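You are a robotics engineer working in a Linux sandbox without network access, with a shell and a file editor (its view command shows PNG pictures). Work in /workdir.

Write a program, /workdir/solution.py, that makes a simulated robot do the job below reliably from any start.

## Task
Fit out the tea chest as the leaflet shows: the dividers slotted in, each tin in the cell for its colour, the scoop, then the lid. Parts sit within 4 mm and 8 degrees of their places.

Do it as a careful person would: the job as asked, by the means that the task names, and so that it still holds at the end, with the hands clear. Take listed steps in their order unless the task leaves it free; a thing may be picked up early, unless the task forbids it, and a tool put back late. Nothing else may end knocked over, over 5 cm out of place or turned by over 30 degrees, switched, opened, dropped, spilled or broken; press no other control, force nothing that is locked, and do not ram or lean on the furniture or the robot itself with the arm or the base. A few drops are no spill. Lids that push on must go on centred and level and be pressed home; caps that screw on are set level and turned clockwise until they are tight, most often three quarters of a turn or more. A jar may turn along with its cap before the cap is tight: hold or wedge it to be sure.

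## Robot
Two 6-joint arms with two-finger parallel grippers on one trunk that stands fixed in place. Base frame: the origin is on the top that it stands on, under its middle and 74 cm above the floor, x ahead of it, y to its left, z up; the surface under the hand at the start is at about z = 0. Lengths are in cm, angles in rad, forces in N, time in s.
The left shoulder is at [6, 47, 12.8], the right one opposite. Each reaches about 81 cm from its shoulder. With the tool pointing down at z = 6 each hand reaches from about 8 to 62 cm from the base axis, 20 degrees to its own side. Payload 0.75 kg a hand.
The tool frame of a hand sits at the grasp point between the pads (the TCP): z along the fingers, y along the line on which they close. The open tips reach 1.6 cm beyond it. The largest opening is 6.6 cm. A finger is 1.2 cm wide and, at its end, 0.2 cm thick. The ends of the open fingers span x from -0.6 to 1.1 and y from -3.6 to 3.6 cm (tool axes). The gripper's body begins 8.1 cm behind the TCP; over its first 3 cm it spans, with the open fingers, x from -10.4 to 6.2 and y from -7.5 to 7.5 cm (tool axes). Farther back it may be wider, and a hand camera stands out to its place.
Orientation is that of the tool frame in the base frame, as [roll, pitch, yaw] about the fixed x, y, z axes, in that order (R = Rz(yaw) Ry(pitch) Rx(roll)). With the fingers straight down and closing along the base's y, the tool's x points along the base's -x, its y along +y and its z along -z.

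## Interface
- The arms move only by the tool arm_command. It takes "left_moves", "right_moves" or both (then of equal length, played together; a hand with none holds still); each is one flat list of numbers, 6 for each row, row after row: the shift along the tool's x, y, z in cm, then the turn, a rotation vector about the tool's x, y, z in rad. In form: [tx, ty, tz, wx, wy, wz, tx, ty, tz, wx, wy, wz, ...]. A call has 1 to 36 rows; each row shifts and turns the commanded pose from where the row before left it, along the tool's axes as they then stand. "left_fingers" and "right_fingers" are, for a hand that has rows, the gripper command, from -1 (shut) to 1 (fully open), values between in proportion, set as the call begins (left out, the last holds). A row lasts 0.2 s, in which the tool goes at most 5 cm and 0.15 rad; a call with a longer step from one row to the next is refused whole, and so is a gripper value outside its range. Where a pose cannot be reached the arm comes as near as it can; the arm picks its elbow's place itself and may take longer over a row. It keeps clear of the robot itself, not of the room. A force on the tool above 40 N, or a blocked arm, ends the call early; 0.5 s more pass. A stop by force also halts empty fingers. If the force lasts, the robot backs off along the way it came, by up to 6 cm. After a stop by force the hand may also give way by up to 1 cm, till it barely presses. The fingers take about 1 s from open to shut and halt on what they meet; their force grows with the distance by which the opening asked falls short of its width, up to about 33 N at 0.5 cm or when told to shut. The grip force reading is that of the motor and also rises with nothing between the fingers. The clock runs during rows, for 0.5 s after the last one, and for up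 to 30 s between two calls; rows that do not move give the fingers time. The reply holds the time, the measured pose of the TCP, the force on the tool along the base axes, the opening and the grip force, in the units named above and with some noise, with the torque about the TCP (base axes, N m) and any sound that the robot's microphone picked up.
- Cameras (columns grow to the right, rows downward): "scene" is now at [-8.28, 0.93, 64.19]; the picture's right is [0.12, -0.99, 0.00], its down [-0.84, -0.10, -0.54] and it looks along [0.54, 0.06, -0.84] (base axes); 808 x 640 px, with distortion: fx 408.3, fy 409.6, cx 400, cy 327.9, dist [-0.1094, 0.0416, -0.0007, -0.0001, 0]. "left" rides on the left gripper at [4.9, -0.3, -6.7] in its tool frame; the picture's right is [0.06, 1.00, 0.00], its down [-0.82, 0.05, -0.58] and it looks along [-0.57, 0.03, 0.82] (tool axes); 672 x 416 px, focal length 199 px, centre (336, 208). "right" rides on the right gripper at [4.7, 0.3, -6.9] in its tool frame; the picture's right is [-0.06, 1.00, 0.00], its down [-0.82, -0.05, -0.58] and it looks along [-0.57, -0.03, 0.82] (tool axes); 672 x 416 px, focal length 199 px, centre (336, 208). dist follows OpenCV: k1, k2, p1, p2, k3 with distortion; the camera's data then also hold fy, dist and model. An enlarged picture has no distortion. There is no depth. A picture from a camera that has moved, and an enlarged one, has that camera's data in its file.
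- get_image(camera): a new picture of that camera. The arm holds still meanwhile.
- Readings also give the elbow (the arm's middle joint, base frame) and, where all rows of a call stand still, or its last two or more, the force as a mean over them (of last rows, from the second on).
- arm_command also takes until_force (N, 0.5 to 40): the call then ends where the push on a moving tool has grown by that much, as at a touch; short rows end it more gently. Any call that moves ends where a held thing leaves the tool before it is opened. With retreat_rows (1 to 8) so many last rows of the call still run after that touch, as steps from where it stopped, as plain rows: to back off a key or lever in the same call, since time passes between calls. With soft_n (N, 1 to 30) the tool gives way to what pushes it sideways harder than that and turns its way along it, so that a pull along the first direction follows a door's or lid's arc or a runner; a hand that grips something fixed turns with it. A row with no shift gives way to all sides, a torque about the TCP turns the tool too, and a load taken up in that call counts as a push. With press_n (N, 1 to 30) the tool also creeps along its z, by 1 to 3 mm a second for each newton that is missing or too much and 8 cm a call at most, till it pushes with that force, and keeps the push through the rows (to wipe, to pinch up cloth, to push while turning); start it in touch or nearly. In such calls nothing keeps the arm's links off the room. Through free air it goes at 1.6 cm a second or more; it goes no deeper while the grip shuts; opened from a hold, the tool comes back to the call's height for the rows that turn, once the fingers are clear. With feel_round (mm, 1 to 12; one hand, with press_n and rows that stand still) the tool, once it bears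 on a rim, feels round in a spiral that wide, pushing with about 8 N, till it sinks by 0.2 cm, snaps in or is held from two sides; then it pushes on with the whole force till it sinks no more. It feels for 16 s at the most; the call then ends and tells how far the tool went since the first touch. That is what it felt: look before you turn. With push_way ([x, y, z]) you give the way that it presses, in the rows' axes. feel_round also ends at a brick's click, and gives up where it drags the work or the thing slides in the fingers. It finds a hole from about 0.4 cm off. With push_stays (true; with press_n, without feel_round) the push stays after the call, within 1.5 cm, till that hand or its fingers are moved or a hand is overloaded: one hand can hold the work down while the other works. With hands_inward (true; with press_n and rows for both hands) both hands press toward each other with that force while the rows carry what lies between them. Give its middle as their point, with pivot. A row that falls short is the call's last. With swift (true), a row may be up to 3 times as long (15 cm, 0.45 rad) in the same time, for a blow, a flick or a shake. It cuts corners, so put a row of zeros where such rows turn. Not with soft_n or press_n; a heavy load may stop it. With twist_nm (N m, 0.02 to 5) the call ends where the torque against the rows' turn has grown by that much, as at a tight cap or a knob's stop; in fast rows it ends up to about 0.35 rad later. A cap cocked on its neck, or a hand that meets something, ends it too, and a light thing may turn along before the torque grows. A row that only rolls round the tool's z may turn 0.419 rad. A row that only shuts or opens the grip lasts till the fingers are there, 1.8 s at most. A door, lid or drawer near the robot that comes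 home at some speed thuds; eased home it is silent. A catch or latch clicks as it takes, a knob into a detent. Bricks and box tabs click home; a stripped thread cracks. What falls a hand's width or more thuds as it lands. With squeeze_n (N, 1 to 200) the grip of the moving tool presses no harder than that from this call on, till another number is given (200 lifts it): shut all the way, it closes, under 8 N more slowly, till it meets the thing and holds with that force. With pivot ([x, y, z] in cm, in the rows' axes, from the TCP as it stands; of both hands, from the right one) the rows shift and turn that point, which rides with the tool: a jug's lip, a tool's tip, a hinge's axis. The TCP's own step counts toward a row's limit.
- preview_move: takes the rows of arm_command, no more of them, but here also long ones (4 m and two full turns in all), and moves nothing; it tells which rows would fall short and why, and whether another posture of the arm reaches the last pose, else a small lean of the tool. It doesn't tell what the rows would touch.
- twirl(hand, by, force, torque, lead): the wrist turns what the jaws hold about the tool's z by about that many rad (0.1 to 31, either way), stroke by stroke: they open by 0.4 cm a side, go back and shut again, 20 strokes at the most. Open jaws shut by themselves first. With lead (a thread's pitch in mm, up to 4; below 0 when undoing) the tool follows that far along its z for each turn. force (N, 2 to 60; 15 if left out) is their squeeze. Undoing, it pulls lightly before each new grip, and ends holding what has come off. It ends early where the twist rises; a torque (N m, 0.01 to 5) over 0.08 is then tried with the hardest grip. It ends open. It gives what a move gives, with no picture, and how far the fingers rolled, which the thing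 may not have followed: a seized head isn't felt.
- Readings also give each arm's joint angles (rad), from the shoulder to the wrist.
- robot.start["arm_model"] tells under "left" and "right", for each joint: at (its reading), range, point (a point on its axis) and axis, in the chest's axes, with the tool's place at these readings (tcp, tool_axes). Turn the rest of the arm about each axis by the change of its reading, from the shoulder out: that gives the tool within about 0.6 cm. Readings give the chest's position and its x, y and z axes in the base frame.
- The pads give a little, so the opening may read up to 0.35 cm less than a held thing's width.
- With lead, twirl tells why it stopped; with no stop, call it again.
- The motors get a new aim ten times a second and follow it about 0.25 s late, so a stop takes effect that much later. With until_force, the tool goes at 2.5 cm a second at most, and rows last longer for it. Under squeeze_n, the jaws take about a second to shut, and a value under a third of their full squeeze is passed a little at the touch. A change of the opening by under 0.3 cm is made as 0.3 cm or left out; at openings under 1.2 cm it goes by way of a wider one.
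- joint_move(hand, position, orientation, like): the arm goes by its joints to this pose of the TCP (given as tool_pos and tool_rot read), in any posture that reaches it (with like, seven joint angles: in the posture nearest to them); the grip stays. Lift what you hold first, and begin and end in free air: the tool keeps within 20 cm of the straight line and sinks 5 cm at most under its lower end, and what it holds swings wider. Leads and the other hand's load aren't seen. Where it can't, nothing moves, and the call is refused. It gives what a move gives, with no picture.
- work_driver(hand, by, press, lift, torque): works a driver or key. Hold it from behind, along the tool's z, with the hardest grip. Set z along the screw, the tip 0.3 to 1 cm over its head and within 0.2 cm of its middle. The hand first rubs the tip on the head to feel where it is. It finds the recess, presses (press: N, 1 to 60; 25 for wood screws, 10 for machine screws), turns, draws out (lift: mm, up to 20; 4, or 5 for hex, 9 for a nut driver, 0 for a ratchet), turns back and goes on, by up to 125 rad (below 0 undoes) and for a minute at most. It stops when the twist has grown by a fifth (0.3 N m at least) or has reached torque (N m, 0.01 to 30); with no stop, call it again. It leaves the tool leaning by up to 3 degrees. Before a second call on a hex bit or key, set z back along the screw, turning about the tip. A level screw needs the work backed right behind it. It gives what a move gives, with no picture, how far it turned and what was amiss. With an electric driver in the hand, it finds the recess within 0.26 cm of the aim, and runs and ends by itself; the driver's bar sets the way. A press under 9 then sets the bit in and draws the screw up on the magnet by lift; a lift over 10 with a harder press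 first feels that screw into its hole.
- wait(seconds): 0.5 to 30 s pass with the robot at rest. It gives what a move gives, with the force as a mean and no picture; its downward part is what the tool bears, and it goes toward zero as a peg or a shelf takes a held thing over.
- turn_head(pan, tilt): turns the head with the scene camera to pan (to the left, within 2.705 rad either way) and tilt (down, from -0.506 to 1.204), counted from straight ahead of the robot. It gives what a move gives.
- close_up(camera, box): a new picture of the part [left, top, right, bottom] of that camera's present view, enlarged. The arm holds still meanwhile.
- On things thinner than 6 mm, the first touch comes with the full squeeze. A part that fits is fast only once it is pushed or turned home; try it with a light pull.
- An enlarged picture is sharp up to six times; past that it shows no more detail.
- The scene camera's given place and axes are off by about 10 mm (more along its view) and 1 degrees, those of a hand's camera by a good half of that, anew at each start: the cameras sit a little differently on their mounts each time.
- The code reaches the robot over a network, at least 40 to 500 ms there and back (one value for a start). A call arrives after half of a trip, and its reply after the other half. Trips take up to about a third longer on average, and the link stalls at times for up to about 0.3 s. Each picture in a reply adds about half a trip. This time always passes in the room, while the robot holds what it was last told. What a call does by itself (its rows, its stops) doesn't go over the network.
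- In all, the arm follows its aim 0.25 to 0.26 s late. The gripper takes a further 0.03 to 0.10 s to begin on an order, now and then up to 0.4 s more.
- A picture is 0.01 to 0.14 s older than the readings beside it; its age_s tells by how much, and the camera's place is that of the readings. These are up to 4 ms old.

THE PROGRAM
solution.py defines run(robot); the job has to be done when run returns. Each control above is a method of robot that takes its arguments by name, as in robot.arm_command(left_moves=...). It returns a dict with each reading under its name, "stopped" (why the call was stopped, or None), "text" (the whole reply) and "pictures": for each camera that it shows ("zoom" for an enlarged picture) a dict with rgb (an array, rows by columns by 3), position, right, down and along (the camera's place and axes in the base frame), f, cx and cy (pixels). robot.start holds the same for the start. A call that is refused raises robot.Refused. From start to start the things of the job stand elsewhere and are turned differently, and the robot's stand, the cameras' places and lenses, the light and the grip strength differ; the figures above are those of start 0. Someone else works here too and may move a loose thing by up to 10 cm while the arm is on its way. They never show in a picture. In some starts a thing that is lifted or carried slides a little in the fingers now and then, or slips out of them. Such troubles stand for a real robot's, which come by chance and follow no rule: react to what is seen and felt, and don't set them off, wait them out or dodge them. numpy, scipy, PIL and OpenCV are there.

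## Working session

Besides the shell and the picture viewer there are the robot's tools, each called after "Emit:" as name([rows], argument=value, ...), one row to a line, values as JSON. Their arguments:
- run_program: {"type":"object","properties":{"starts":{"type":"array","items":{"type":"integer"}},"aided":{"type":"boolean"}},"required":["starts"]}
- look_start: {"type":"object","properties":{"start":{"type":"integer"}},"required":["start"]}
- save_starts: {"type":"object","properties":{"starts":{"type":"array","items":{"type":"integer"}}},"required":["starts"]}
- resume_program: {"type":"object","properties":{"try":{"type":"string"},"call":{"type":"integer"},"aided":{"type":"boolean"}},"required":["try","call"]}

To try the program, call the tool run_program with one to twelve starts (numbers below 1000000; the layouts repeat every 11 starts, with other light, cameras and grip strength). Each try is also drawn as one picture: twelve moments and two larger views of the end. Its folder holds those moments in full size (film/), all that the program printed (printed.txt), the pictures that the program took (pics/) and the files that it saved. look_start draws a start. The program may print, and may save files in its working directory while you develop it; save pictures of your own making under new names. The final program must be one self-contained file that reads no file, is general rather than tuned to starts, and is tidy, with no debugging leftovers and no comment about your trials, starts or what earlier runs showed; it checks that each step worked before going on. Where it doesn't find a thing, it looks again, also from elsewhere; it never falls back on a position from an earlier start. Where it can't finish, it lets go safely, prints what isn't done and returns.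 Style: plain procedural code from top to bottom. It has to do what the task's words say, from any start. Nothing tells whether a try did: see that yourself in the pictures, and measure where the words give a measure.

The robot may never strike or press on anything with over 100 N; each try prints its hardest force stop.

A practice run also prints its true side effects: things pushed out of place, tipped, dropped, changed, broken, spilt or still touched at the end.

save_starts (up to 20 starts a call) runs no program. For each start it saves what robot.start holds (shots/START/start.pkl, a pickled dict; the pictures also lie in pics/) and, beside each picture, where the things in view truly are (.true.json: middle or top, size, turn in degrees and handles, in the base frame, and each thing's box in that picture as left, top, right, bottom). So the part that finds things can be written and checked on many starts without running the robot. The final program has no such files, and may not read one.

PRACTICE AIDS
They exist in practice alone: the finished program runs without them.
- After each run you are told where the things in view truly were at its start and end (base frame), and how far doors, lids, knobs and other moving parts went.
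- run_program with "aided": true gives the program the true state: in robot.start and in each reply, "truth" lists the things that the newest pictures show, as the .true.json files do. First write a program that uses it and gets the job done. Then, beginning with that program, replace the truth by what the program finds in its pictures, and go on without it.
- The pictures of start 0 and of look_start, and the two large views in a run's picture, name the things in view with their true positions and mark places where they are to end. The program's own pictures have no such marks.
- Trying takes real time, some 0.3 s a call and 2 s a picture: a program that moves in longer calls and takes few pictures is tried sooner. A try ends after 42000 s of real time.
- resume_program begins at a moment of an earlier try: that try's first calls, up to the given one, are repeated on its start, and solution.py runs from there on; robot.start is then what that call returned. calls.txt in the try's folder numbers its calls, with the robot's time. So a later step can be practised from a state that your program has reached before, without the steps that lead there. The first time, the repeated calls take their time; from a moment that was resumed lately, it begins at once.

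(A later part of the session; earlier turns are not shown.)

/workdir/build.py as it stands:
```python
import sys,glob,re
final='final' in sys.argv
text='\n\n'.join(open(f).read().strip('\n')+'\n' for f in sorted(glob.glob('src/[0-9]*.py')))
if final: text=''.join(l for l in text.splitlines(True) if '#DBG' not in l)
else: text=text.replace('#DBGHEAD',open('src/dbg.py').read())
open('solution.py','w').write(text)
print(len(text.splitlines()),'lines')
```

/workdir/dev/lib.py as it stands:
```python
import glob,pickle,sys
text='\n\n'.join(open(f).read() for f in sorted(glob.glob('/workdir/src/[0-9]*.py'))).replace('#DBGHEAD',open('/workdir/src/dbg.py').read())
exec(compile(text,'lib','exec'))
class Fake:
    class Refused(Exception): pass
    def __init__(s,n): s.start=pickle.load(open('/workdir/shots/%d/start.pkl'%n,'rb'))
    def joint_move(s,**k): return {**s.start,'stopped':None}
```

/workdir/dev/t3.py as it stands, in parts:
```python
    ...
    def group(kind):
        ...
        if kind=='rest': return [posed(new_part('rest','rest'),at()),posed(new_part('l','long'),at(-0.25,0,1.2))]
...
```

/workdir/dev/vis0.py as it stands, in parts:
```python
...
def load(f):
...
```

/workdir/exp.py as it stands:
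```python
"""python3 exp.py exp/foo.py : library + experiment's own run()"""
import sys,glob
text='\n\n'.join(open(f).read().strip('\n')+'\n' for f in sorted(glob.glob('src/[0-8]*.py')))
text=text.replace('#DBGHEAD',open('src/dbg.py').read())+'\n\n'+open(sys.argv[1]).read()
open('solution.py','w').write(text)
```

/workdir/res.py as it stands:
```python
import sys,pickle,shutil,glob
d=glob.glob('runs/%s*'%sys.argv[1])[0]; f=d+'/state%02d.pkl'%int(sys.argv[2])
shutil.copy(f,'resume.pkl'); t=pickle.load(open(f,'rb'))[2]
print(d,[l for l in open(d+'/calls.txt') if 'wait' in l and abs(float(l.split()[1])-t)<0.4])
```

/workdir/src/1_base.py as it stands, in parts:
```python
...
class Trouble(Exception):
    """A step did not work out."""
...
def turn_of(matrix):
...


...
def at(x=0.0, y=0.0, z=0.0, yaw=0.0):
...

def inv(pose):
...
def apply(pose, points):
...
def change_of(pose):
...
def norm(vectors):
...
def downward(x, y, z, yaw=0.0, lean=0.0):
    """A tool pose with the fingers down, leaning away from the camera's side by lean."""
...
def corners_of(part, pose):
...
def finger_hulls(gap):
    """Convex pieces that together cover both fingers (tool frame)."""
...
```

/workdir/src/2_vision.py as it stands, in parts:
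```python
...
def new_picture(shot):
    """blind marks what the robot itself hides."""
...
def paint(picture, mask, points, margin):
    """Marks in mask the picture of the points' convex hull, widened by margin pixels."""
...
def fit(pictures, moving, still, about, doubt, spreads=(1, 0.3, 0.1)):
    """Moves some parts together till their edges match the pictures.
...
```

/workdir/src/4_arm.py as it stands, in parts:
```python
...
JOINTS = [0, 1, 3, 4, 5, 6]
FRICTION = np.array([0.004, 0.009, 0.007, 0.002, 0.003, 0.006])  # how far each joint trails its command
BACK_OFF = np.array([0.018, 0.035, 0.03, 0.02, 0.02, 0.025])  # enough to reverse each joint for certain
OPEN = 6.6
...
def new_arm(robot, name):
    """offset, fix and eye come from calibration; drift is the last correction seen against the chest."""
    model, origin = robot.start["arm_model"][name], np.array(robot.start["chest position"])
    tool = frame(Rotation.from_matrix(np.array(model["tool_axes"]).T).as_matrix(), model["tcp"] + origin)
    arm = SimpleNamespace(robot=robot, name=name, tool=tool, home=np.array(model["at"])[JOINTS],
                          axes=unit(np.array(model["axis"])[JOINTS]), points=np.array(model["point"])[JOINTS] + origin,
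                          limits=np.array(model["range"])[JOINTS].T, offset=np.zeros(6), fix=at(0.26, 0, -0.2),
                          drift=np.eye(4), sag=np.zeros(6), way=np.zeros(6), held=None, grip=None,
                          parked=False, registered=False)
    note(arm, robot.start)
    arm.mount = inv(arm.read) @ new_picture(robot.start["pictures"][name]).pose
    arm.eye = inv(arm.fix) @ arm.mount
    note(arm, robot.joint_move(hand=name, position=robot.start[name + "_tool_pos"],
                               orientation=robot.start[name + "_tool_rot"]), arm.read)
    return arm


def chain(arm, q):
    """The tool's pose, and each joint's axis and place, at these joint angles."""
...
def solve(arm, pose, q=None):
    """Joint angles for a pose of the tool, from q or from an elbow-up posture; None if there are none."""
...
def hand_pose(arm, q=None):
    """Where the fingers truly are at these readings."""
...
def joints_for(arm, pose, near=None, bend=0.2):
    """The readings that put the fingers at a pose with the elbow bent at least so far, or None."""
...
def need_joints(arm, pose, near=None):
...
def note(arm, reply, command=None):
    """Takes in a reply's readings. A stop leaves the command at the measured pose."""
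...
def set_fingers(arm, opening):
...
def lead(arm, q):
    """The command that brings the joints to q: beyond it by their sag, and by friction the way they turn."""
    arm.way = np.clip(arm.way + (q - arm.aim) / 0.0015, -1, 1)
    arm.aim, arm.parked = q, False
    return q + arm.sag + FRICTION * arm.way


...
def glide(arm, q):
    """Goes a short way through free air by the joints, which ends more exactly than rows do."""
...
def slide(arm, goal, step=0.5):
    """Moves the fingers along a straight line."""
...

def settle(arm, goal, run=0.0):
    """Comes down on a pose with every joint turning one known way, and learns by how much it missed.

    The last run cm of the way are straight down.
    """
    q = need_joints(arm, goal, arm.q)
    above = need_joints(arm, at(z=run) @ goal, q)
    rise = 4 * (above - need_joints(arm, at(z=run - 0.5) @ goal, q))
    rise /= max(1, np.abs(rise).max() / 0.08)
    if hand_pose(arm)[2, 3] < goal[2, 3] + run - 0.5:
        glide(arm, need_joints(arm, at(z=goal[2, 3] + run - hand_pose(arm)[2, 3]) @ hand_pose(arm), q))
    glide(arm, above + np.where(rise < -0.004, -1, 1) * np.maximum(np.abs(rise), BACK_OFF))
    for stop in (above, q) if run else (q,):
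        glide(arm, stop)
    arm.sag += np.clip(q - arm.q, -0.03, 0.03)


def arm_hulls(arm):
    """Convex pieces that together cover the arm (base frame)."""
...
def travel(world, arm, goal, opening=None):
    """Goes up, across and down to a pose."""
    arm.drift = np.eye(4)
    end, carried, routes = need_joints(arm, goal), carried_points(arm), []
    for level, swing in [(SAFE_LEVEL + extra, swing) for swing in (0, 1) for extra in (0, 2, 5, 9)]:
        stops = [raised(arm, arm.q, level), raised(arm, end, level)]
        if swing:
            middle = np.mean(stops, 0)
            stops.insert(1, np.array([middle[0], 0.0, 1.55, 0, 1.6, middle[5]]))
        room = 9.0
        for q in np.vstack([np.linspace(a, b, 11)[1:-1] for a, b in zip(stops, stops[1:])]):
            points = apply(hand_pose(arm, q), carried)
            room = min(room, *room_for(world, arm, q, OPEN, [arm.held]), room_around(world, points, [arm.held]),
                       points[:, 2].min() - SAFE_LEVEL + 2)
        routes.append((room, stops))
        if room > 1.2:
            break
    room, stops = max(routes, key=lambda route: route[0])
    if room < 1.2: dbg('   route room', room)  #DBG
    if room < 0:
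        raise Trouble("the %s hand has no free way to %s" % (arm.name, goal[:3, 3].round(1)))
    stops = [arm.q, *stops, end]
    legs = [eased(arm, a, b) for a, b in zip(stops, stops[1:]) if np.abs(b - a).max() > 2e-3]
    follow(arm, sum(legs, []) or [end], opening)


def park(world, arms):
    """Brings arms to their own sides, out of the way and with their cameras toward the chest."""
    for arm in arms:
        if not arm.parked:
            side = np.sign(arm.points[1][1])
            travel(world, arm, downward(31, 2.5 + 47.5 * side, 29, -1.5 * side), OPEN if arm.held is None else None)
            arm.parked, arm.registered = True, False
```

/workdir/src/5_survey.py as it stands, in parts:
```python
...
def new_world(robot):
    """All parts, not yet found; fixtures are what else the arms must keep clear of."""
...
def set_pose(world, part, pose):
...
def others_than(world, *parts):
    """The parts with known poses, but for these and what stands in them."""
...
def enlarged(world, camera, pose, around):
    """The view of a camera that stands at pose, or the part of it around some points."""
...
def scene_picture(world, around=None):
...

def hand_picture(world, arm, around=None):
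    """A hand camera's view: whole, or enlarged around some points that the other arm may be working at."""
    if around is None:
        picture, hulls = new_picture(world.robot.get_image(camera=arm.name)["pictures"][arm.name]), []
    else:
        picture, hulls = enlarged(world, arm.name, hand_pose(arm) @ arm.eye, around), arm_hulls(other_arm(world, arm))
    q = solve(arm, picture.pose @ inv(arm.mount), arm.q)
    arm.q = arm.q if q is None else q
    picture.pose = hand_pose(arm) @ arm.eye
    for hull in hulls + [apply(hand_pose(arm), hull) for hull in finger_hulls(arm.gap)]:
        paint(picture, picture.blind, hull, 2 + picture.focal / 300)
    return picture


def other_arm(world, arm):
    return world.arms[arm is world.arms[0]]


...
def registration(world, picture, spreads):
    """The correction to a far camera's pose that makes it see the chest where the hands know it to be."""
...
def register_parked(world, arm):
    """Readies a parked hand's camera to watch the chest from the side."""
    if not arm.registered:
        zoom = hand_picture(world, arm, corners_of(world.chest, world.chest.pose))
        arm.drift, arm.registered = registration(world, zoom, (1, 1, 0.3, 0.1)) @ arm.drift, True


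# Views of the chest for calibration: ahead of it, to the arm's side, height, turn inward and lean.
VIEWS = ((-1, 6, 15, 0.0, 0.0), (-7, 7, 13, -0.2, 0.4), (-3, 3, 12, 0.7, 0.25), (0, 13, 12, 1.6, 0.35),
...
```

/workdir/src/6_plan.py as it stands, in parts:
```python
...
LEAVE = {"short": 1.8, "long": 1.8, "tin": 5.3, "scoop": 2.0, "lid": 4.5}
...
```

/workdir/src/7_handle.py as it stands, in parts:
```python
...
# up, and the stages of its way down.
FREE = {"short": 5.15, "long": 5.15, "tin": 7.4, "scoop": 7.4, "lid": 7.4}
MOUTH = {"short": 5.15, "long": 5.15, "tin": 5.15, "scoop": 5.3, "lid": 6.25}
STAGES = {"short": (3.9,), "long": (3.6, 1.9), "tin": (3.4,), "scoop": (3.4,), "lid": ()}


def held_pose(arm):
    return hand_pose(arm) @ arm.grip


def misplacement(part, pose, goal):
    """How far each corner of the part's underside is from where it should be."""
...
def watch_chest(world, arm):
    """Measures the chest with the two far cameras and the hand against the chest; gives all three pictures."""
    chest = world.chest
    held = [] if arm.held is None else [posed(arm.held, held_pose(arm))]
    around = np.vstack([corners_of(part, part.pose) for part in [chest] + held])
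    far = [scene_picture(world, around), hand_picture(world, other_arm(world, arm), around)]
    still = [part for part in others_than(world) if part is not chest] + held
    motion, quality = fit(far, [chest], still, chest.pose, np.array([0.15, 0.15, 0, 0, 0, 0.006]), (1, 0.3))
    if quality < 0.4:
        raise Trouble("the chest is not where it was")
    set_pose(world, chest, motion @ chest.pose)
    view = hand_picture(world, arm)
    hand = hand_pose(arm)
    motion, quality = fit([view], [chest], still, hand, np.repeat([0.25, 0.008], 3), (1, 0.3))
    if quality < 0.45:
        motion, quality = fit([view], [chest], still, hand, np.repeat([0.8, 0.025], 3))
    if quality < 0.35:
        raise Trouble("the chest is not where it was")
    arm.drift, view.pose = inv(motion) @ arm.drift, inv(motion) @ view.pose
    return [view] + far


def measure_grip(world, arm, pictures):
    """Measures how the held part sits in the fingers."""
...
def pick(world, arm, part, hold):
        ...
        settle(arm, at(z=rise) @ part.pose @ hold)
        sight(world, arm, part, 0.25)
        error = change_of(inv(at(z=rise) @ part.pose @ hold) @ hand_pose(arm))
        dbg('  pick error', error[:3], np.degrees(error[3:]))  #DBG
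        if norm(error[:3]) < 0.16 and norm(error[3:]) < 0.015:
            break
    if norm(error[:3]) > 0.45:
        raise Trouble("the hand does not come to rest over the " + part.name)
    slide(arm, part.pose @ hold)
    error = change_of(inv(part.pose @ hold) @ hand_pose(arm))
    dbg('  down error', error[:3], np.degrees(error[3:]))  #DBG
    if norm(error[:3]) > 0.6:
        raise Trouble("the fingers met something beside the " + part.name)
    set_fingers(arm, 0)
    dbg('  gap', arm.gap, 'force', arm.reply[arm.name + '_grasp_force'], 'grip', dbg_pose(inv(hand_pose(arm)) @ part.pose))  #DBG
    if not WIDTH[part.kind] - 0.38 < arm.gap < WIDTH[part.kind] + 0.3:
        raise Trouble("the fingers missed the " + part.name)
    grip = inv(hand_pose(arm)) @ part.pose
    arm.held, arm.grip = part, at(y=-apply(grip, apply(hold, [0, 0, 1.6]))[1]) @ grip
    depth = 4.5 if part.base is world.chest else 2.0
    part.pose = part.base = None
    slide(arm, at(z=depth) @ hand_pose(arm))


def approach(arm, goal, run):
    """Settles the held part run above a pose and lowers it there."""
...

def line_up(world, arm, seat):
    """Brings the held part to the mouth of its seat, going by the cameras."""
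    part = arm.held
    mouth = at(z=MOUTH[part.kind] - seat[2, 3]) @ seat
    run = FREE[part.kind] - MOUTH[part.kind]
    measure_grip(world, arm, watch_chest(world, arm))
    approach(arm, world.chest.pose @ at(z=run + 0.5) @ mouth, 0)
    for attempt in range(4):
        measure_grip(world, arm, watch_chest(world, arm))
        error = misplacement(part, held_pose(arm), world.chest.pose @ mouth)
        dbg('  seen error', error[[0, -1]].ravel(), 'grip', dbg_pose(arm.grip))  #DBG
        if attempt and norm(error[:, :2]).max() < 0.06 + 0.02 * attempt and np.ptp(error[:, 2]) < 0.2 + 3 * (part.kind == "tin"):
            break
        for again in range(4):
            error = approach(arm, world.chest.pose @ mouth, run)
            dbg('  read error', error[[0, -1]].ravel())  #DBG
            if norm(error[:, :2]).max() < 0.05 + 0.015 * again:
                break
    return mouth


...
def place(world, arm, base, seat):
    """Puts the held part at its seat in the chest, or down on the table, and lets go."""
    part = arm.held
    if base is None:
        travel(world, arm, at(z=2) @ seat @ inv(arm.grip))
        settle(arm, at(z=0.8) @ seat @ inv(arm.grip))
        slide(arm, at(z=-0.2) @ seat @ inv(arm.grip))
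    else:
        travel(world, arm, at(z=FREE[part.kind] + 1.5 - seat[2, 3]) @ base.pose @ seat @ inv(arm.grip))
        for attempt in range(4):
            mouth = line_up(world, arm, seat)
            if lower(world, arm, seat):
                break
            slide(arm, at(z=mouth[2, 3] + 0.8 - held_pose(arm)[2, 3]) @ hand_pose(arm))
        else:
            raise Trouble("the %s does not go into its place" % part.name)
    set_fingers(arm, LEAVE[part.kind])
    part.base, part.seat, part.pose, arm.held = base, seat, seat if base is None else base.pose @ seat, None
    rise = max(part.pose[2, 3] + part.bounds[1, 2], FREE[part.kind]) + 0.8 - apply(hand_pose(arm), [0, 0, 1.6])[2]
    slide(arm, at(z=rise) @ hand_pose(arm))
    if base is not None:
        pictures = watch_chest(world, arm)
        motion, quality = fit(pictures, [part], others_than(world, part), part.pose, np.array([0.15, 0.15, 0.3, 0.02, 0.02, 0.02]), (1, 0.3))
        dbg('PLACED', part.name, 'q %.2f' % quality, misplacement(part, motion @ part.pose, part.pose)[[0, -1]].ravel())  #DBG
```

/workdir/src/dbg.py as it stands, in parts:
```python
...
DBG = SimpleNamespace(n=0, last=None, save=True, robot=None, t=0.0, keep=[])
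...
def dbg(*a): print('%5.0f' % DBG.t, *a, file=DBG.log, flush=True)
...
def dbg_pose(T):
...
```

View /tmp/m.png

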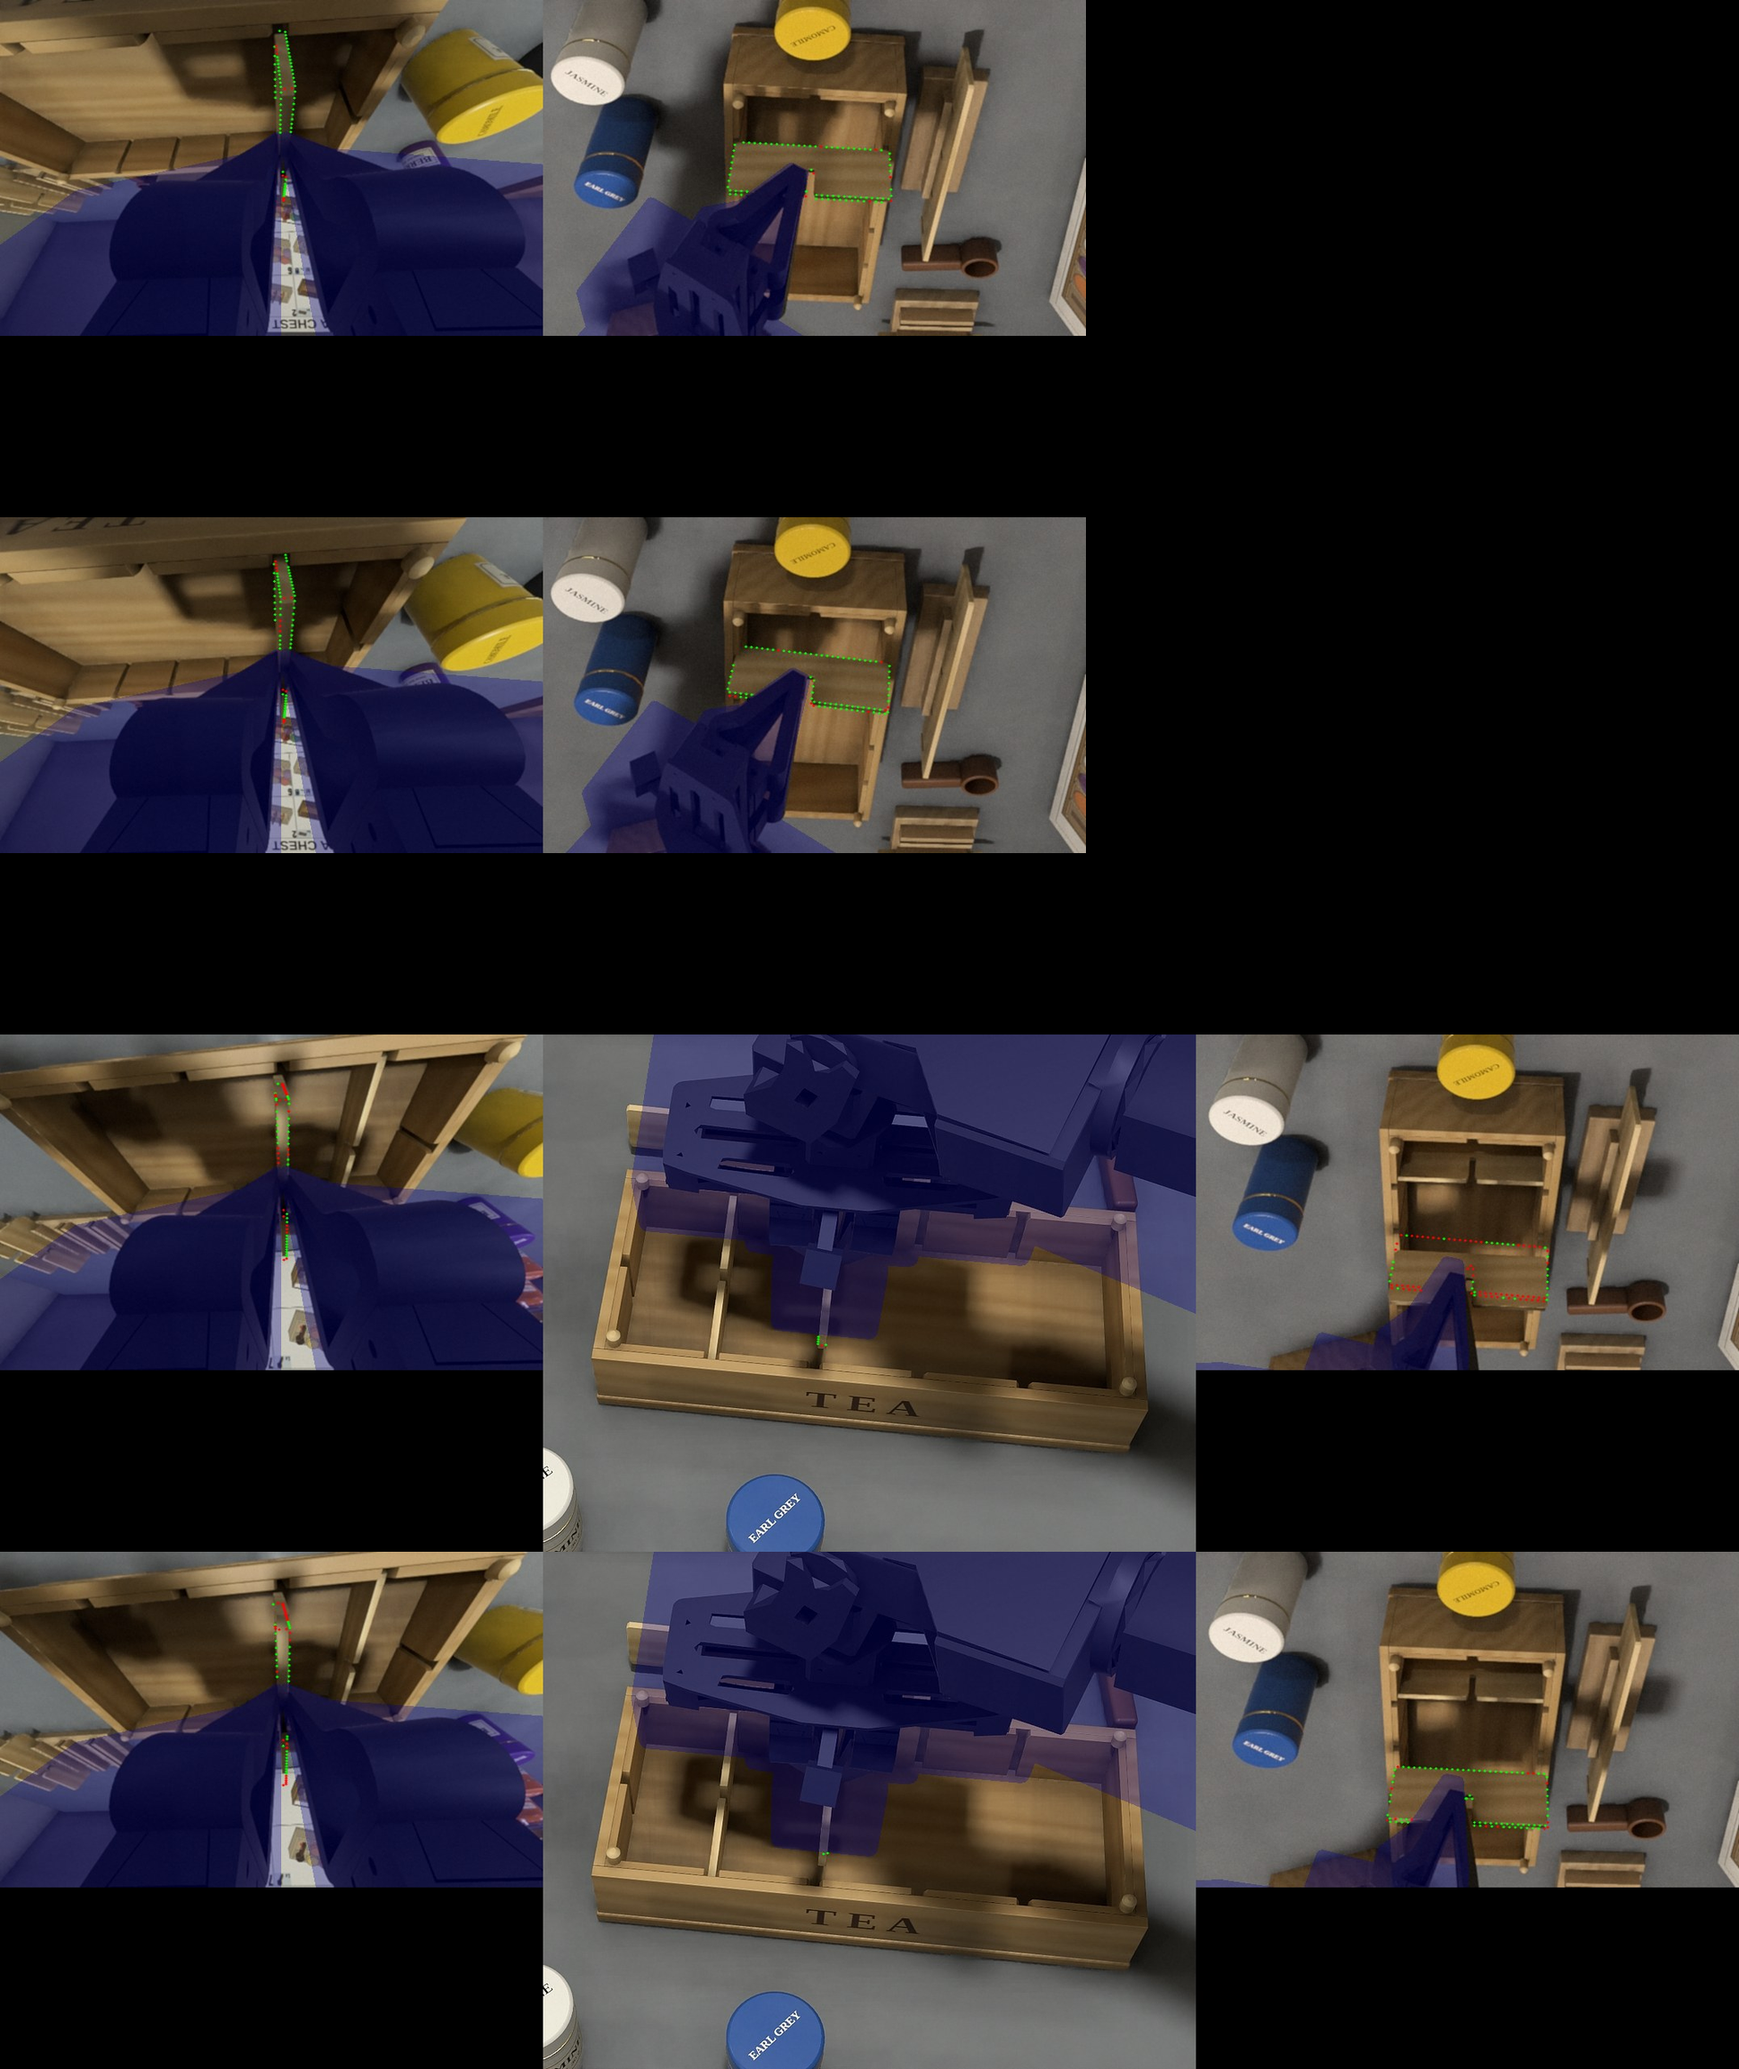

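```bash
cd /workdir && cat > exp/fric.py <<'E'
def raw(arm,q):
    T=chain(arm,q)[0]
    r=arm.robot.joint_move(hand=arm.name,position=T[:3,3].tolist(),orientation=Rotation.from_matrix(T[:3,:3]).as_euler('xyz').tolist(),like=np.insert(q,2,0).tolist())
    note(arm,r,T); arm.aim=q
    return np.array(r[arm.name+'_joint angles'])[JOINTS], arm.q
def run(robot):
    world=new_world(robot); park(world,world.arms); log=[]; noise=[]
    for arm in world.arms:
        s=np.sign(arm.points[1][1])
        for x,y,z,yaw,lean in ((22,26,16,0,0),(30,15,16,-0.5,0),(28,0,15,0,0.2),(28,-6,15,0.3,0.45),(45,25,16,0.5,0.1),(14,10,16,-1.2,-0.2),(30,8,16,1.2,0.3)):
            goal=downward(x,s*y,z,s*yaw,lean)
            q=joints_for(arm,goal,bend=0.5)
            if q is None: continue
            travel(world,arm,goal)
            for signs in ([1,1,-1,1,1,1],[-1,-1,1,-1,-1,-1],[1,-1,-1,-1,1,-1],[-1,1,1,1,-1,1]):
                w=np.array(signs); raw(arm,q-w*np.array([.03,.05,.04,.04,.04,.04])); j,qs=raw(arm,q)
                log.append((arm.name,q,w,j,qs))
        for k in range(5):
            r=robot.wait(seconds=0.5); note(arm,r,arm.command); p=new_picture(robot.get_image(camera=arm.name)['pictures'][arm.name]).pose
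            noise.append((arm.name,arm.read,p,r[arm.name+'_joint angles']))
        park(world,[arm])
    for a in world.arms: a.robot=None
    pickle.dump((world.arms,log,noise),open('log.pkl','wb'))
E
python3 exp.py exp/fric.py
```

```text
(no output)
```

Emit:
run_program(starts=[2,6,9], aided=true)

```text
start 2: the program ran to its end; ended at 155 s after 125 calls; force stops 0; side effects: none; picture: runs/015_start2/film.png
truly, at the start (base frame, cm): short divider middle [43.9, -23.0, 2.9], turned 2.0 degrees; short divider middle [44.1, -27.4, 2.9], turned 2.0 degrees; short divider middle [44.3, -31.8, 2.9], turned 2.0 degrees; short divider middle [44.4, -36.2, 2.9], turned 2.0 degrees; long divider middle [40.7, 3.4, 2.9], turned -91.0 degrees; black tea tin middle [29.8, 28.9, 3.1], turned 162.0 degrees; green tea tin middle [9.2, 24.1, 3.1], turned 23.0 degrees; red tea tin middle [56.7, 31.1, 3.1], turned 34.0 degrees; yellow tea tin middle [30.0, 20.2, 3.1], turned -144.0 degrees; blue tea tin middle [16.3, 3.0, 3.1], turned -38.0 degrees; white tea tin middle [16.2, 14.8, 3.1], turned -43.0 degrees; purple tea tin middle [42.4, 27.9, 3.1], turned -16.0 degrees; orange tea tin middle [53.5, 41.2, 3.1], turned -69.0 degrees; tea scoop middle [43.9, -13.9, 1.0], turned -83.0 degrees; chest lid middle [24.1, -37.7, 2.7], turned 120.0 degrees; tea chest middle [30.5, 0.0, 3.0], turned -90.0 degrees
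truly, at the end (base frame, cm): short divider middle [43.9, -23.0, 2.9], turned 2.0 degrees; short divider middle [44.1, -27.4, 2.9], turned 2.0 degrees; short divider middle [44.3, -31.8, 2.9], turned 2.0 degrees; short divider middle [44.4, -36.2, 2.9], turned 2.0 degrees; long divider middle [40.7, 3.4, 2.9], turned -91.0 degrees; black tea tin middle [29.8, 28.9, 3.1], turned 162.0 degrees; green tea tin middle [9.2, 24.1, 3.1], turned 23.0 degrees; red tea tin middle [56.7, 31.1, 3.1], turned 34.0 degrees; yellow tea tin middle [30.0, 20.2, 3.1], turned -144.0 degrees; blue tea tin middle [16.3, 3.0, 3.1], turned -38.0 degrees; white tea tin middle [16.2, 14.8, 3.1], turned -43.0 degrees; purple tea tin middle [42.4, 27.9, 3.1], turned -16.0 degrees; orange tea tin middle [53.5, 41.2, 3.1], turned -69.0 degrees; tea scoop middle [43.9, -13.9, 1.0], turned -83.0 degrees; chest lid middle [24.1, -37.7, 2.7], turned 120.0 degrees; divider stand middle [44.2, -29.6, 1.2], turned -88.0 degrees

start 6: the program ran to its end; ended at 152 s after 125 calls; force stops 0; side effects: none; picture: runs/015_start6/film.png
truly, at the start (base frame, cm): short divider middle [43.7, -23.5, 2.9], turned 7.0 degrees; short divider middle [44.2, -27.9, 2.9], turned 7.0 degrees; short divider middle [44.7, -32.3, 2.9], turned 7.0 degrees; short divider middle [45.2, -36.7, 2.9], turned 7.0 degrees; long divider middle [46.0, 1.6, 2.9], turned -83.0 degrees; black tea tin middle [30.7, 35.8, 3.1], turned -98.0 degrees; green tea tin middle [20.3, 36.4, 3.1], turned -31.0 degrees; red tea tin middle [32.2, 25.3, 3.1], turned 126.0 degrees; yellow tea tin middle [58.5, 21.6, 3.1], turned 169.0 degrees; blue tea tin middle [43.4, 27.0, 3.1], turned 85.0 degrees;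 white tea tin middle [45.8, 19.0, 3.1], turned -131.0 degrees; purple tea tin middle [18.0, 8.8, 3.1], turned -180.0 degrees; orange tea tin middle [41.3, 45.5, 3.1], turned -65.0 degrees; tea scoop middle [45.2, -14.1, 1.0], turned -82.0 degrees; chest lid middle [22.6, -24.4, 2.7], turned 1.0 degrees; tea chest middle [30.5, 0.0, 3.0], turned -90.0 degrees
truly, at the end (base frame, cm): short divider middle [43.7, -23.5, 2.9], turned 7.0 degrees; short divider middle [44.2, -27.9, 2.9], turned 7.0 degrees; short divider middle [44.7, -32.3, 2.9], turned 7.0 degrees; short divider middle [45.2, -36.7, 2.9], turned 7.0 degrees; long divider middle [46.0, 1.6, 2.9], turned -83.0 degrees; black tea tin middle [30.7, 35.8, 3.1], turned -98.0 degrees; green tea tin middle [20.3, 36.4, 3.1], turned -31.0 degrees; red tea tin middle [32.2, 25.3, 3.1], turned 126.0 degrees; yellow tea tin middle [58.5, 21.6, 3.1], turned 169.0 degrees; blue tea tin middle [43.4, 27.0, 3.1], turned 85.0 degrees; white tea tin middle [45.8, 19.0, 3.1], turned -131.0 degrees; purple tea tin middle [18.0, 8.8, 3.1], turned -180.0 degrees; orange tea tin middle [41.3, 45.5, 3.1], turned -65.0 degrees; tea scoop middle [45.2, -14.1, 1.0], turned -82.0 degrees; chest lid middle [22.6, -24.4, 2.7], turned 1.0 degrees; divider stand middle [44.5, -30.1, 1.2], turned -83.0 degrees

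start 9: the program ran to its end; ended at 166 s after 125 calls; force stops 0; side effects: none; picture: runs/015_start9/film.png
truly, at the start (base frame, cm): short divider middle [41.6, -22.6, 2.9], turned -1.0 degrees; short divider middle [41.5, -27.0, 2.9], turned -1.0 degrees; short divider middle [41.4, -31.4, 2.9], turned -1.0 degrees; short divider middle [41.4, -35.8, 2.9], turned -1.0 degrees; long divider middle [46.5, 2.8, 2.9], turned -65.0 degrees; black tea tin middle [35.2, 39.9, 3.1], turned 53.0 degrees; green tea tin middle [20.3, 26.2, 3.1], turned -113.0 degrees; red tea tin middle [42.8, 29.9, 3.1], turned -86.0 degrees; yellow tea tin middle [31.0, 31.7, 3.1], turned 136.0 degrees; blue tea tin middle [48.5, 17.3, 3.1], turned -178.0 degrees; white tea tin middle [50.9, 25.1, 3.1], turned 23.0 degrees; purple tea tin middle [27.3, 47.8, 3.1], turned -48.0 degrees; orange tea tin middle [11.1, 31.4, 3.1], turned 126.0 degrees; tea scoop middle [45.8, -14.8, 1.0], turned -95.0 degrees; chest lid middle [17.7, -25.1, 2.7], turned 170.0 degrees; tea chest middle [30.5, 0.0, 3.0], turned -90.0 degrees
truly, at the end (base frame, cm): short divider middle [41.6, -22.6, 2.9], turned -1.0 degrees; short divider middle [41.5, -27.0, 2.9], turned -1.0 degrees; short divider middle [41.4, -31.4, 2.9], turned -1.0 degrees; short divider middle [41.4, -35.8, 2.9], turned -1.0 degrees; long divider middle [46.5, 2.8, 2.9], turned -65.0 degrees; black tea tin middle [35.2, 39.9, 3.1], turned 53.0 degrees; green tea tin middle [20.3, 26.2, 3.1], turned -113.0 degrees; red tea tin middle [42.8, 29.9, 3.1], turned -86.0 degrees; yellow tea tin middle [31.0, 31.7, 3.1], turned 136.0 degrees; blue tea tin middle [48.5, 17.3, 3.1], turned -178.0 degrees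; white tea tin middle [50.9, 25.1, 3.1], turned 23.0 degrees; purple tea tin middle [27.3, 47.8, 3.1], turned -48.0 degrees; orange tea tin middle [11.1, 31.4, 3.1], turned 126.0 degrees; tea scoop middle [45.8, -14.8, 1.0], turned -95.0 degrees; chest lid middle [17.7, -25.1, 2.7], turned 170.0 degrees; divider stand middle [41.5, -29.2, 1.2], turned -91.0 degrees
```

```bash
cd /workdir && cat > dev/an10.py <<'E'
import sys; sys.path.insert(0,'dev')
from lib import *
np.set_printoptions(precision=1)
for n in (2,6,9):
    arms,log,noise=pickle.load(open('runs/015_start%d/log.pkl'%n,'rb'))
    for arm in arms:
        L=[l for l in log if l[0]==arm.name]
        print(n,arm.name,'solved-read mean',np.mean([(l[4]-l[3])*1e3 for l in L],0),'std',np.std([(l[4]-l[3])*1e3 for l in L],0))
        for i in range(0,len(L),4):
            w=np.array([l[2] for l in L[i:i+4]]); e=np.array([(l[1]-l[3])*1e3 for l in L[i:i+4]])
            sag=e.mean(0); fr=(e*w).mean(0); res=e-sag-fr*w
            T,ax,p=chain(arm,L[i][1]); r=norm((T[:3,3]-p[1])[:2])
            if n==2 or i in(0,12): print('   r %.0f'%r,'sag',sag,'fr',fr,'res',np.abs(res).max(0))
        N=[x for x in noise if x[0]==arm.name]
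        if n==2:
          for k in (1,2): print('  noise',np.std([change_of(inv(N[0][k])@x[k]) for x in N],0)*[10,10,10,1e3,1e3,1e3])
          print(np.std([x[3] for x in N],0)*1e3)
E
python3 dev/an10.py
```

```text
2 left solved-read mean [-0.5  0.7 -0.7 -0.1 -0.1 -0.3] std [0.6 0.9 1.2 0.8 0.9 1.1]
   r 27 sag [ -0.3  -7.6 -11.5   0.1   1.6   1.1] fr [5.  9.8 9.5 3.5 3.2 5.5] res [1.  1.  2.5 1.  1.5 2. ]
   r 40 sag [ -0.9 -15.1 -10.4  -0.3  -0.2   0.4] fr [ 3.5 12.   7.8  3.   0.7  6.3] res [0.  0.  1.  1.5 1.  1.5]
   r 52 sag [  0.  -22.7  -9.4  -2.6  -1.    0.1] fr [ 3.8 14.2 12.7  3.5  6.2  4.3] res [1.5 3.  0.5 2.5 1.  2.5]
   r 45 sag [ -1.  -18.   -9.9  -1.   -1.4  -0. ] fr [ 3.3 13.3 10.5  5.5  3.   4.2] res [1.5 2.5 1.  1.  1.  3.5]
   r 46 sag [  0.4 -19.4  -9.5  -4.9   1.2   1.1] fr [ 3.  14.5  8.   3.5  1.7  5.2] res [2.  1.  2.  1.  1.  2.5]
  noise [0. 0. 0. 0. 0. 0.]
  noise [0. 0. 0. 0. 0. 0.]
[0. 0. 0. 0. 0. 0. 0.]
2 right solved-read mean [-0.1  0.2 -0.   0.2 -0.  -0.2] std [0.7 0.9 1.1 0.9 1.  0.6]
   r 27 sag [ 0.6 -9.1 -9.6 -0.1  0.4  0.7] fr [ 8.3 10.  10.   4.2  3.   3.8] res [3.  0.  1.5 2.  1.  2.5]
   r 40 sag [  0.3 -16.3  -8.5  -0.9  -1.5  -0. ] fr [ 7.  11.5  9.5  3.8  2.2  5.5] res [1.  2.  2.  2.5 2.  1. ]
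   r 52 sag [  1.2 -19.8 -11.8  -4.5   2.   -0.6] fr [ 3.5 15.   8.5  6.   1.5  3. ] res [2.  1.  3.5 0.  3.5 1. ]
   r 45 sag [ -1.1 -17.2 -11.   -0.1   0.8   0.5] fr [ 4.5 13.  10.   4.2  4.   3.5] res [2.  1.  2.  2.5 3.  2. ]
   r 38 sag [  0.9 -16.8  -9.   -1.    0.7   1.1] fr [ 6.  10.7 10.8  4.8  4.3  2.7] res [2.  1.5 1.5 3.  2.5 1. ]
   r 46 sag [ -0.2 -19.7 -10.9  -2.8   1.6  -0.1] fr [ 4.5 14.8  9.2  2.5  1.8  6. ] res [0.  1.  3.5 1.  3.5 1. ]
  noise [0. 0. 0. 0. 0. 0.]
  noise [0. 0. 0. 0. 0. 0.]
[0.  0.  0.  0.8 0.  0.  0. ]
6 left solved-read mean [-0.1 -0.1 -0.2  0.3 -0.1 -0.2] std [0.8 0.6 1.1 0.9 1.1 0.9]
   r 27 sag [  1.1 -10.6  -8.9  -0.6  -1.3   2.5] fr [5.3 8.5 9.3 2.8 2.5 5.5] res [2.  1.  0.5 1.5 1.  4.5]
   r 45 sag [ -0.8 -18.9 -10.1   0.3  -0.1   1.2] fr [ 2.3 13.3 10.5  2.7  2.7  4.5] res [0.5 1.  2.  3.5 3.5 6. ]
6 right solved-read mean [-0.  -0.5  0.4 -0.  -0.   0.1] std [0.6 0.8 0.8 0.8 0.9 0.7]
   r 27 sag [ -0.8  -9.2 -10.2   2.2   1.2  -1.1] fr [ 5.5  8.5 10.3  4.5  3.5  2.8] res [2.  2.  2.5 1.  2.  1.5]
   r 45 sag [ -0.  -18.9  -9.3   0.1   0.   -1.5] fr [ 3.5 13.   8.   1.5  0.7  5.5] res [0.  1.  2.  2.  1.5 1. ]
9 left solved-read mean [-0.2 -0.1  1.4  0.3 -0.3  0.1] std [0.6 0.9 1.3 0.8 1.  1.3]
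   r 27 sag [ 0.2 -8.7 -8.2 -0.3 -0.4  1.4] fr [9.  8.8 9.3 2.5 5.  7.5] res [0.  2.5 2.5 1.5 2.  4.5]
   r 45 sag [  0.5 -17.4 -10.3  -0.4   0.6   0.7] fr [ 5.8 12.   9.5  4.   4.7  4.2] res [1.5 2.  0.  1.  1.5 2.5]
9 right solved-read mean [ 0.   0.4  0.4  0.1 -0.7  0.3] std [0.6 0.8 1.  1.  0.9 1. ]
   r 27 sag [  0.7 -10.3  -7.7  -0.4  -2.9   0.2] fr [5.5 8.5 9.  2.  2.7 8. ] res [2. 1. 1. 1. 2. 1.]
   r 45 sag [  1.5 -17.4  -9.4  -2.5  -0.3   2.1] fr [ 4.5 11.8  7.   3.  -0.7  6.5] res [0.  2.5 1.  2.  1.5 0. ]
```

```bash
cd /workdir
python3 - <<'E'
p='src/4_arm.py'; s=open(p).read()
s=s.replace("FRICTION = np.array([0.004, 0.009, 0.007, 0.002, 0.003, 0.006])  # how far each joint trails its command\n",
"FRICTION = np.array([0.0045, 0.0045, 0.0093, 0.0035, 0.0028, 0.005])  # how far each joint trails its command\n")
s=s.replace("BACK_OFF = np.array([0.018, 0.035, 0.03, 0.02, 0.02, 0.025])","BACK_OFF = np.array([0.015, 0.02, 0.025, 0.02, 0.02, 0.025])")
s=s.replace('''    return q + arm.sag + FRICTION * arm.way
''','''    lever = norm((apply(chain(arm, q)[0], [0, 0, -12]) - arm.points[1])[:2])
    shoulder = 0.0005 * (lever - 8.5) * np.eye(6)[1]
    return q + arm.bias - shoulder - 0.0097 * np.eye(6)[2] + (FRICTION + 0.47 * shoulder) * arm.way
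''')
s=s.replace("sag=np.zeros(6)","bias=np.zeros(6)")
s=s.replace('''    arm.sag += np.clip(q - arm.q, -0.03, 0.03)
''','''    if norm((hand_pose(arm) - goal)[:3, 3]) < 0.7:
        arm.bias = arm.bias + 0.85 * (q - arm.q)
''')
s=s.replace('''    arm.drift = np.eye(4)
    end, carried''','''    arm.drift, arm.bias = np.eye(4), np.zeros(6)
    end, carried''')
s=s.replace("parked=False, registered=False)","parked=False, post=None)").replace("arm.parked, arm.registered = True, False","arm.parked, arm.post = True, None")
s=s.replace('''def settle(arm''','''def lift(arm, height, step=0.4):
    """Goes straight up, or down, from where the hand was last sent."""
    slide(arm, at(z=height) @ hand_pose(arm, arm.aim), step)


def settle(arm''')
open(p,'w').write(s)

p='src/5_survey.py'; s=open(p).read()
a=s.index('def hand_picture('); b=s.index('def other_arm(')
s=s[:a]+'''def hand_picture(world, arm):
    picture = new_picture(world.robot.get_image(camera=arm.name)["pictures"][arm.name])
    q = solve(arm, picture.pose @ inv(arm.mount), arm.q)
    arm.q = arm.q if q is None else q
    picture.pose = hand_pose(arm) @ arm.eye
    for hull in finger_hulls(arm.gap):
        paint(picture, picture.blind, apply(hand_pose(arm), hull), 2)
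    return picture


def side_picture(world, arm, around):
    """What a parked hand's camera sees of the other hand's work."""
    pose = hand_pose(arm) @ arm.eye if arm.post is None else arm.post
    picture = enlarged(world, arm.name, pose, around)
    picture.pose = pose
    for hull in arm_hulls(other_arm(world, arm)) + [apply(pose @ inv(arm.eye), hull) for hull in finger_hulls(arm.gap)]:
        paint(picture, picture.blind, hull, picture.focal / 300)
    return picture


'''+s[b:]
a=s.index('    if not arm.registered:'); b=s.index('# Views of the chest')
s=s[:a]+'''    if arm.post is None:
        zoom = side_picture(world, arm, corners_of(world.chest, world.chest.pose))
        arm.post = registration(world, zoom, (1, 1, 0.3, 0.1)) @ zoom.pose


'''+s[b:]
open(p,'w').write(s)

p='src/7_handle.py'; s=open(p).read()
a=s.index('    far = [scene_picture'); b=s.index('    view = hand_picture(world, arm)\n    hand = hand_pose(arm)')
s=s[:a]+'''    still, far = [part for part in others_than(world) if part is not chest] + held, []
    for picture in (side_picture(world, other_arm(world, arm), around), scene_picture(world, around)):
        doubt = np.array([0.15, 0.15, 0.03, 0.001, 0.001, 0.006])
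        motion, quality = fit([picture], [chest], still, chest.pose, doubt, (1, 0.3))
        if quality > 0.45:
            far.append((picture, motion @ chest.pose))
    if not far:
        raise Trouble("the chest is not where it was")
    set_pose(world, chest, at(*far[0][1][:2, 3], 0, turn_of(far[0][1])[2]))
    for picture, seen in far:
        picture.pose = chest.pose @ inv(seen) @ picture.pose
'''+s[b:]
s=s.replace("    return [view] + far\n","    return [view] + [picture for picture, _ in far]\n")
s=s.replace('''MOUTH = {"short": 5.15, "long": 5.15, "tin": 5.15, "scoop": 5.3, "lid": 6.25}
STAGES = {"short": (3.9,), "long": (3.6, 1.9), "tin": (3.4,), "scoop": (3.4,), "lid": ()}''','''MOUTH = {"short": 5.1, "long": 5.1, "tin": 5.15, "scoop": 5.3, "lid": 6.15}
STAGES = {"short": (4.3,), "long": (3.6, 1.9), "tin": (3.6,), "scoop": (3.6,), "lid": ()}''').replace('FREE = {"short": 5.15, "long": 5.15,','FREE = {"short": 5.1, "long": 5.1,')
a=s.index('def line_up('); b=s.index('    set_fingers(arm, LEAVE')
s=s[:a]+'''def seen_error(world, arm, spot):
    """How far the held part is from a pose in the chest, by all cameras and in the chest's axes."""
    measure_grip(world, arm, watch_chest(world, arm))
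    return misplacement(arm.held, inv(world.chest.pose) @ held_pose(arm), spot)


def line_up(world, arm, seat):
    """Brings the held part to the mouth of its seat."""
    part = arm.held
    mouth = at(z=MOUTH[part.kind] - seat[2, 3]) @ seat
    run, slack = FREE[part.kind] - MOUTH[part.kind], np.array(SLACK[part.kind])
    seen_error(world, arm, mouth)
    approach(arm, world.chest.pose @ at(z=run + 0.4) @ mouth, 0)
    for attempt in range(5):
        error = seen_error(world, arm, mouth)
        dbg('  seen error', error[[0, -1]].ravel(), 'grip', dbg_pose(arm.grip))  #DBG
        if attempt and (np.abs(np.c_[error[:, :2], error[:, 2] - error[:, 2].mean()]) < slack * (0.8 + 0.2 * attempt)).all():
            break
        for again in range(4):
            error = approach(arm, world.chest.pose @ mouth, run) @ world.chest.pose[:3, :3]
            dbg('  read error', error[[0, -1]].ravel())  #DBG
            if (np.abs(error[:, :2]) < slack[:2] * (0.8 + 0.2 * again)).all():
                break


def lower(world, arm, seat):
    """Lowers the held part into its seat by stages. If it catches, gives how far off it is."""
    part = arm.held
    for height in (*STAGES[part.kind], seat[2, 3]):
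        stage = at(z=height - seat[2, 3]) @ seat
        for push in range(3):
            depth = held_pose(arm)[2, 3] - height + 0.1
            if push == 0 and depth < 2:
                glide(arm, need_joints(arm, at(z=-depth) @ hand_pose(arm, arm.aim), arm.aim))
            else:
                lift(arm, -min(depth, 0.4) if push else -depth, 0.3)
            felt = misplacement(part, inv(world.chest.pose) @ held_pose(arm), stage)  #DBG
            error = seen_error(world, arm, stage)
            dbg('  stage %.1f' % height, 'felt', felt[[0, -1]].ravel(), 'seen', error[[0, -1]].ravel(), 'force', arm.reply[arm.name + '_wrist_force'])  #DBG
            if np.ptp(error[:, 2]) > 0.35 and height > seat[2, 3] and part.kind == "short":
                return error
            if error[:, 2].max() < 0.2:
                break
        else:
            return error
    return None


def place(world, arm, base, seat):
    """Puts the held part at its seat in the chest, or down on the table, and lets go."""
    part = arm.held
    if base is None:
        travel(world, arm, at(z=2) @ seat @ inv(arm.grip))
        settle(arm, at(z=0.8) @ seat @ inv(arm.grip))
        slide(arm, at(z=-0.2) @ seat @ inv(arm.grip))
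    else:
        travel(world, arm, at(z=FREE[part.kind] + 1.5 - seat[2, 3]) @ base.pose @ seat @ inv(arm.grip))
        aim = at(y=-0.05 * (part.kind == "long")) @ seat
        for attempt in range(6):
            line_up(world, arm, aim)
            error = lower(world, arm, seat)
            if error is None:
                break
            if part.kind == "short":
                aim = at(x=0.03 * np.sign(seat[0, 0] * (error[0, 2] - error[-1, 2]))) @ aim
            lift(arm, MOUTH[part.kind] + 0.6 - corners_of(part, hand_pose(arm, arm.aim) @ arm.grip)[:, 2].min())
        else:
            raise Trouble("the %s does not go into its place" % part.name)
'''+s[b:]
s=s.replace('''

def held_pose(''','''# How exactly each corner is lined up, along the chest's axes.
SLACK = {"short": (0.03, 0.08, 0.08), "long": (0.08, 0.06, 0.12), "tin": (0.07, 0.07, 0.1),
         "scoop": (0.1, 0.1, 0.2), "lid": (0.1, 0.1, 0.25)}


def held_pose(''',1)
s=s.replace("    slide(arm, at(z=depth) @ hand_pose(arm))","    lift(arm, depth)")
s=s.replace("    slide(arm, at(z=rise) @ hand_pose(arm))\n    if base","    lift(arm, rise + (hand_pose(arm) - hand_pose(arm, arm.aim))[2, 3])\n    if base")
s=s.replace("    slide(arm, part.pose @ hold)\n","    glide(arm, need_joints(arm, part.pose @ hold, arm.aim))\n")
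open(p,'w').write(s)
E
python3 build.py; cat > show.py <<'E'
import sys,glob,re
d=sorted(glob.glob('runs/%s*'%sys.argv[1]))[0]
on=False
for l in open(d+'/log.txt'):
    on|= (sys.argv[2] if len(sys.argv)>2 else 'PLAN') in l
    if on:
        m=re.search(r'fit \d+ \S+ q (\S+)',l)
        if not m or float(m.group(1))<0.6: print(re.sub(r' +',' ',l.rstrip()).replace('0.','.')[:170])
E
```

```text
1401 lines
```

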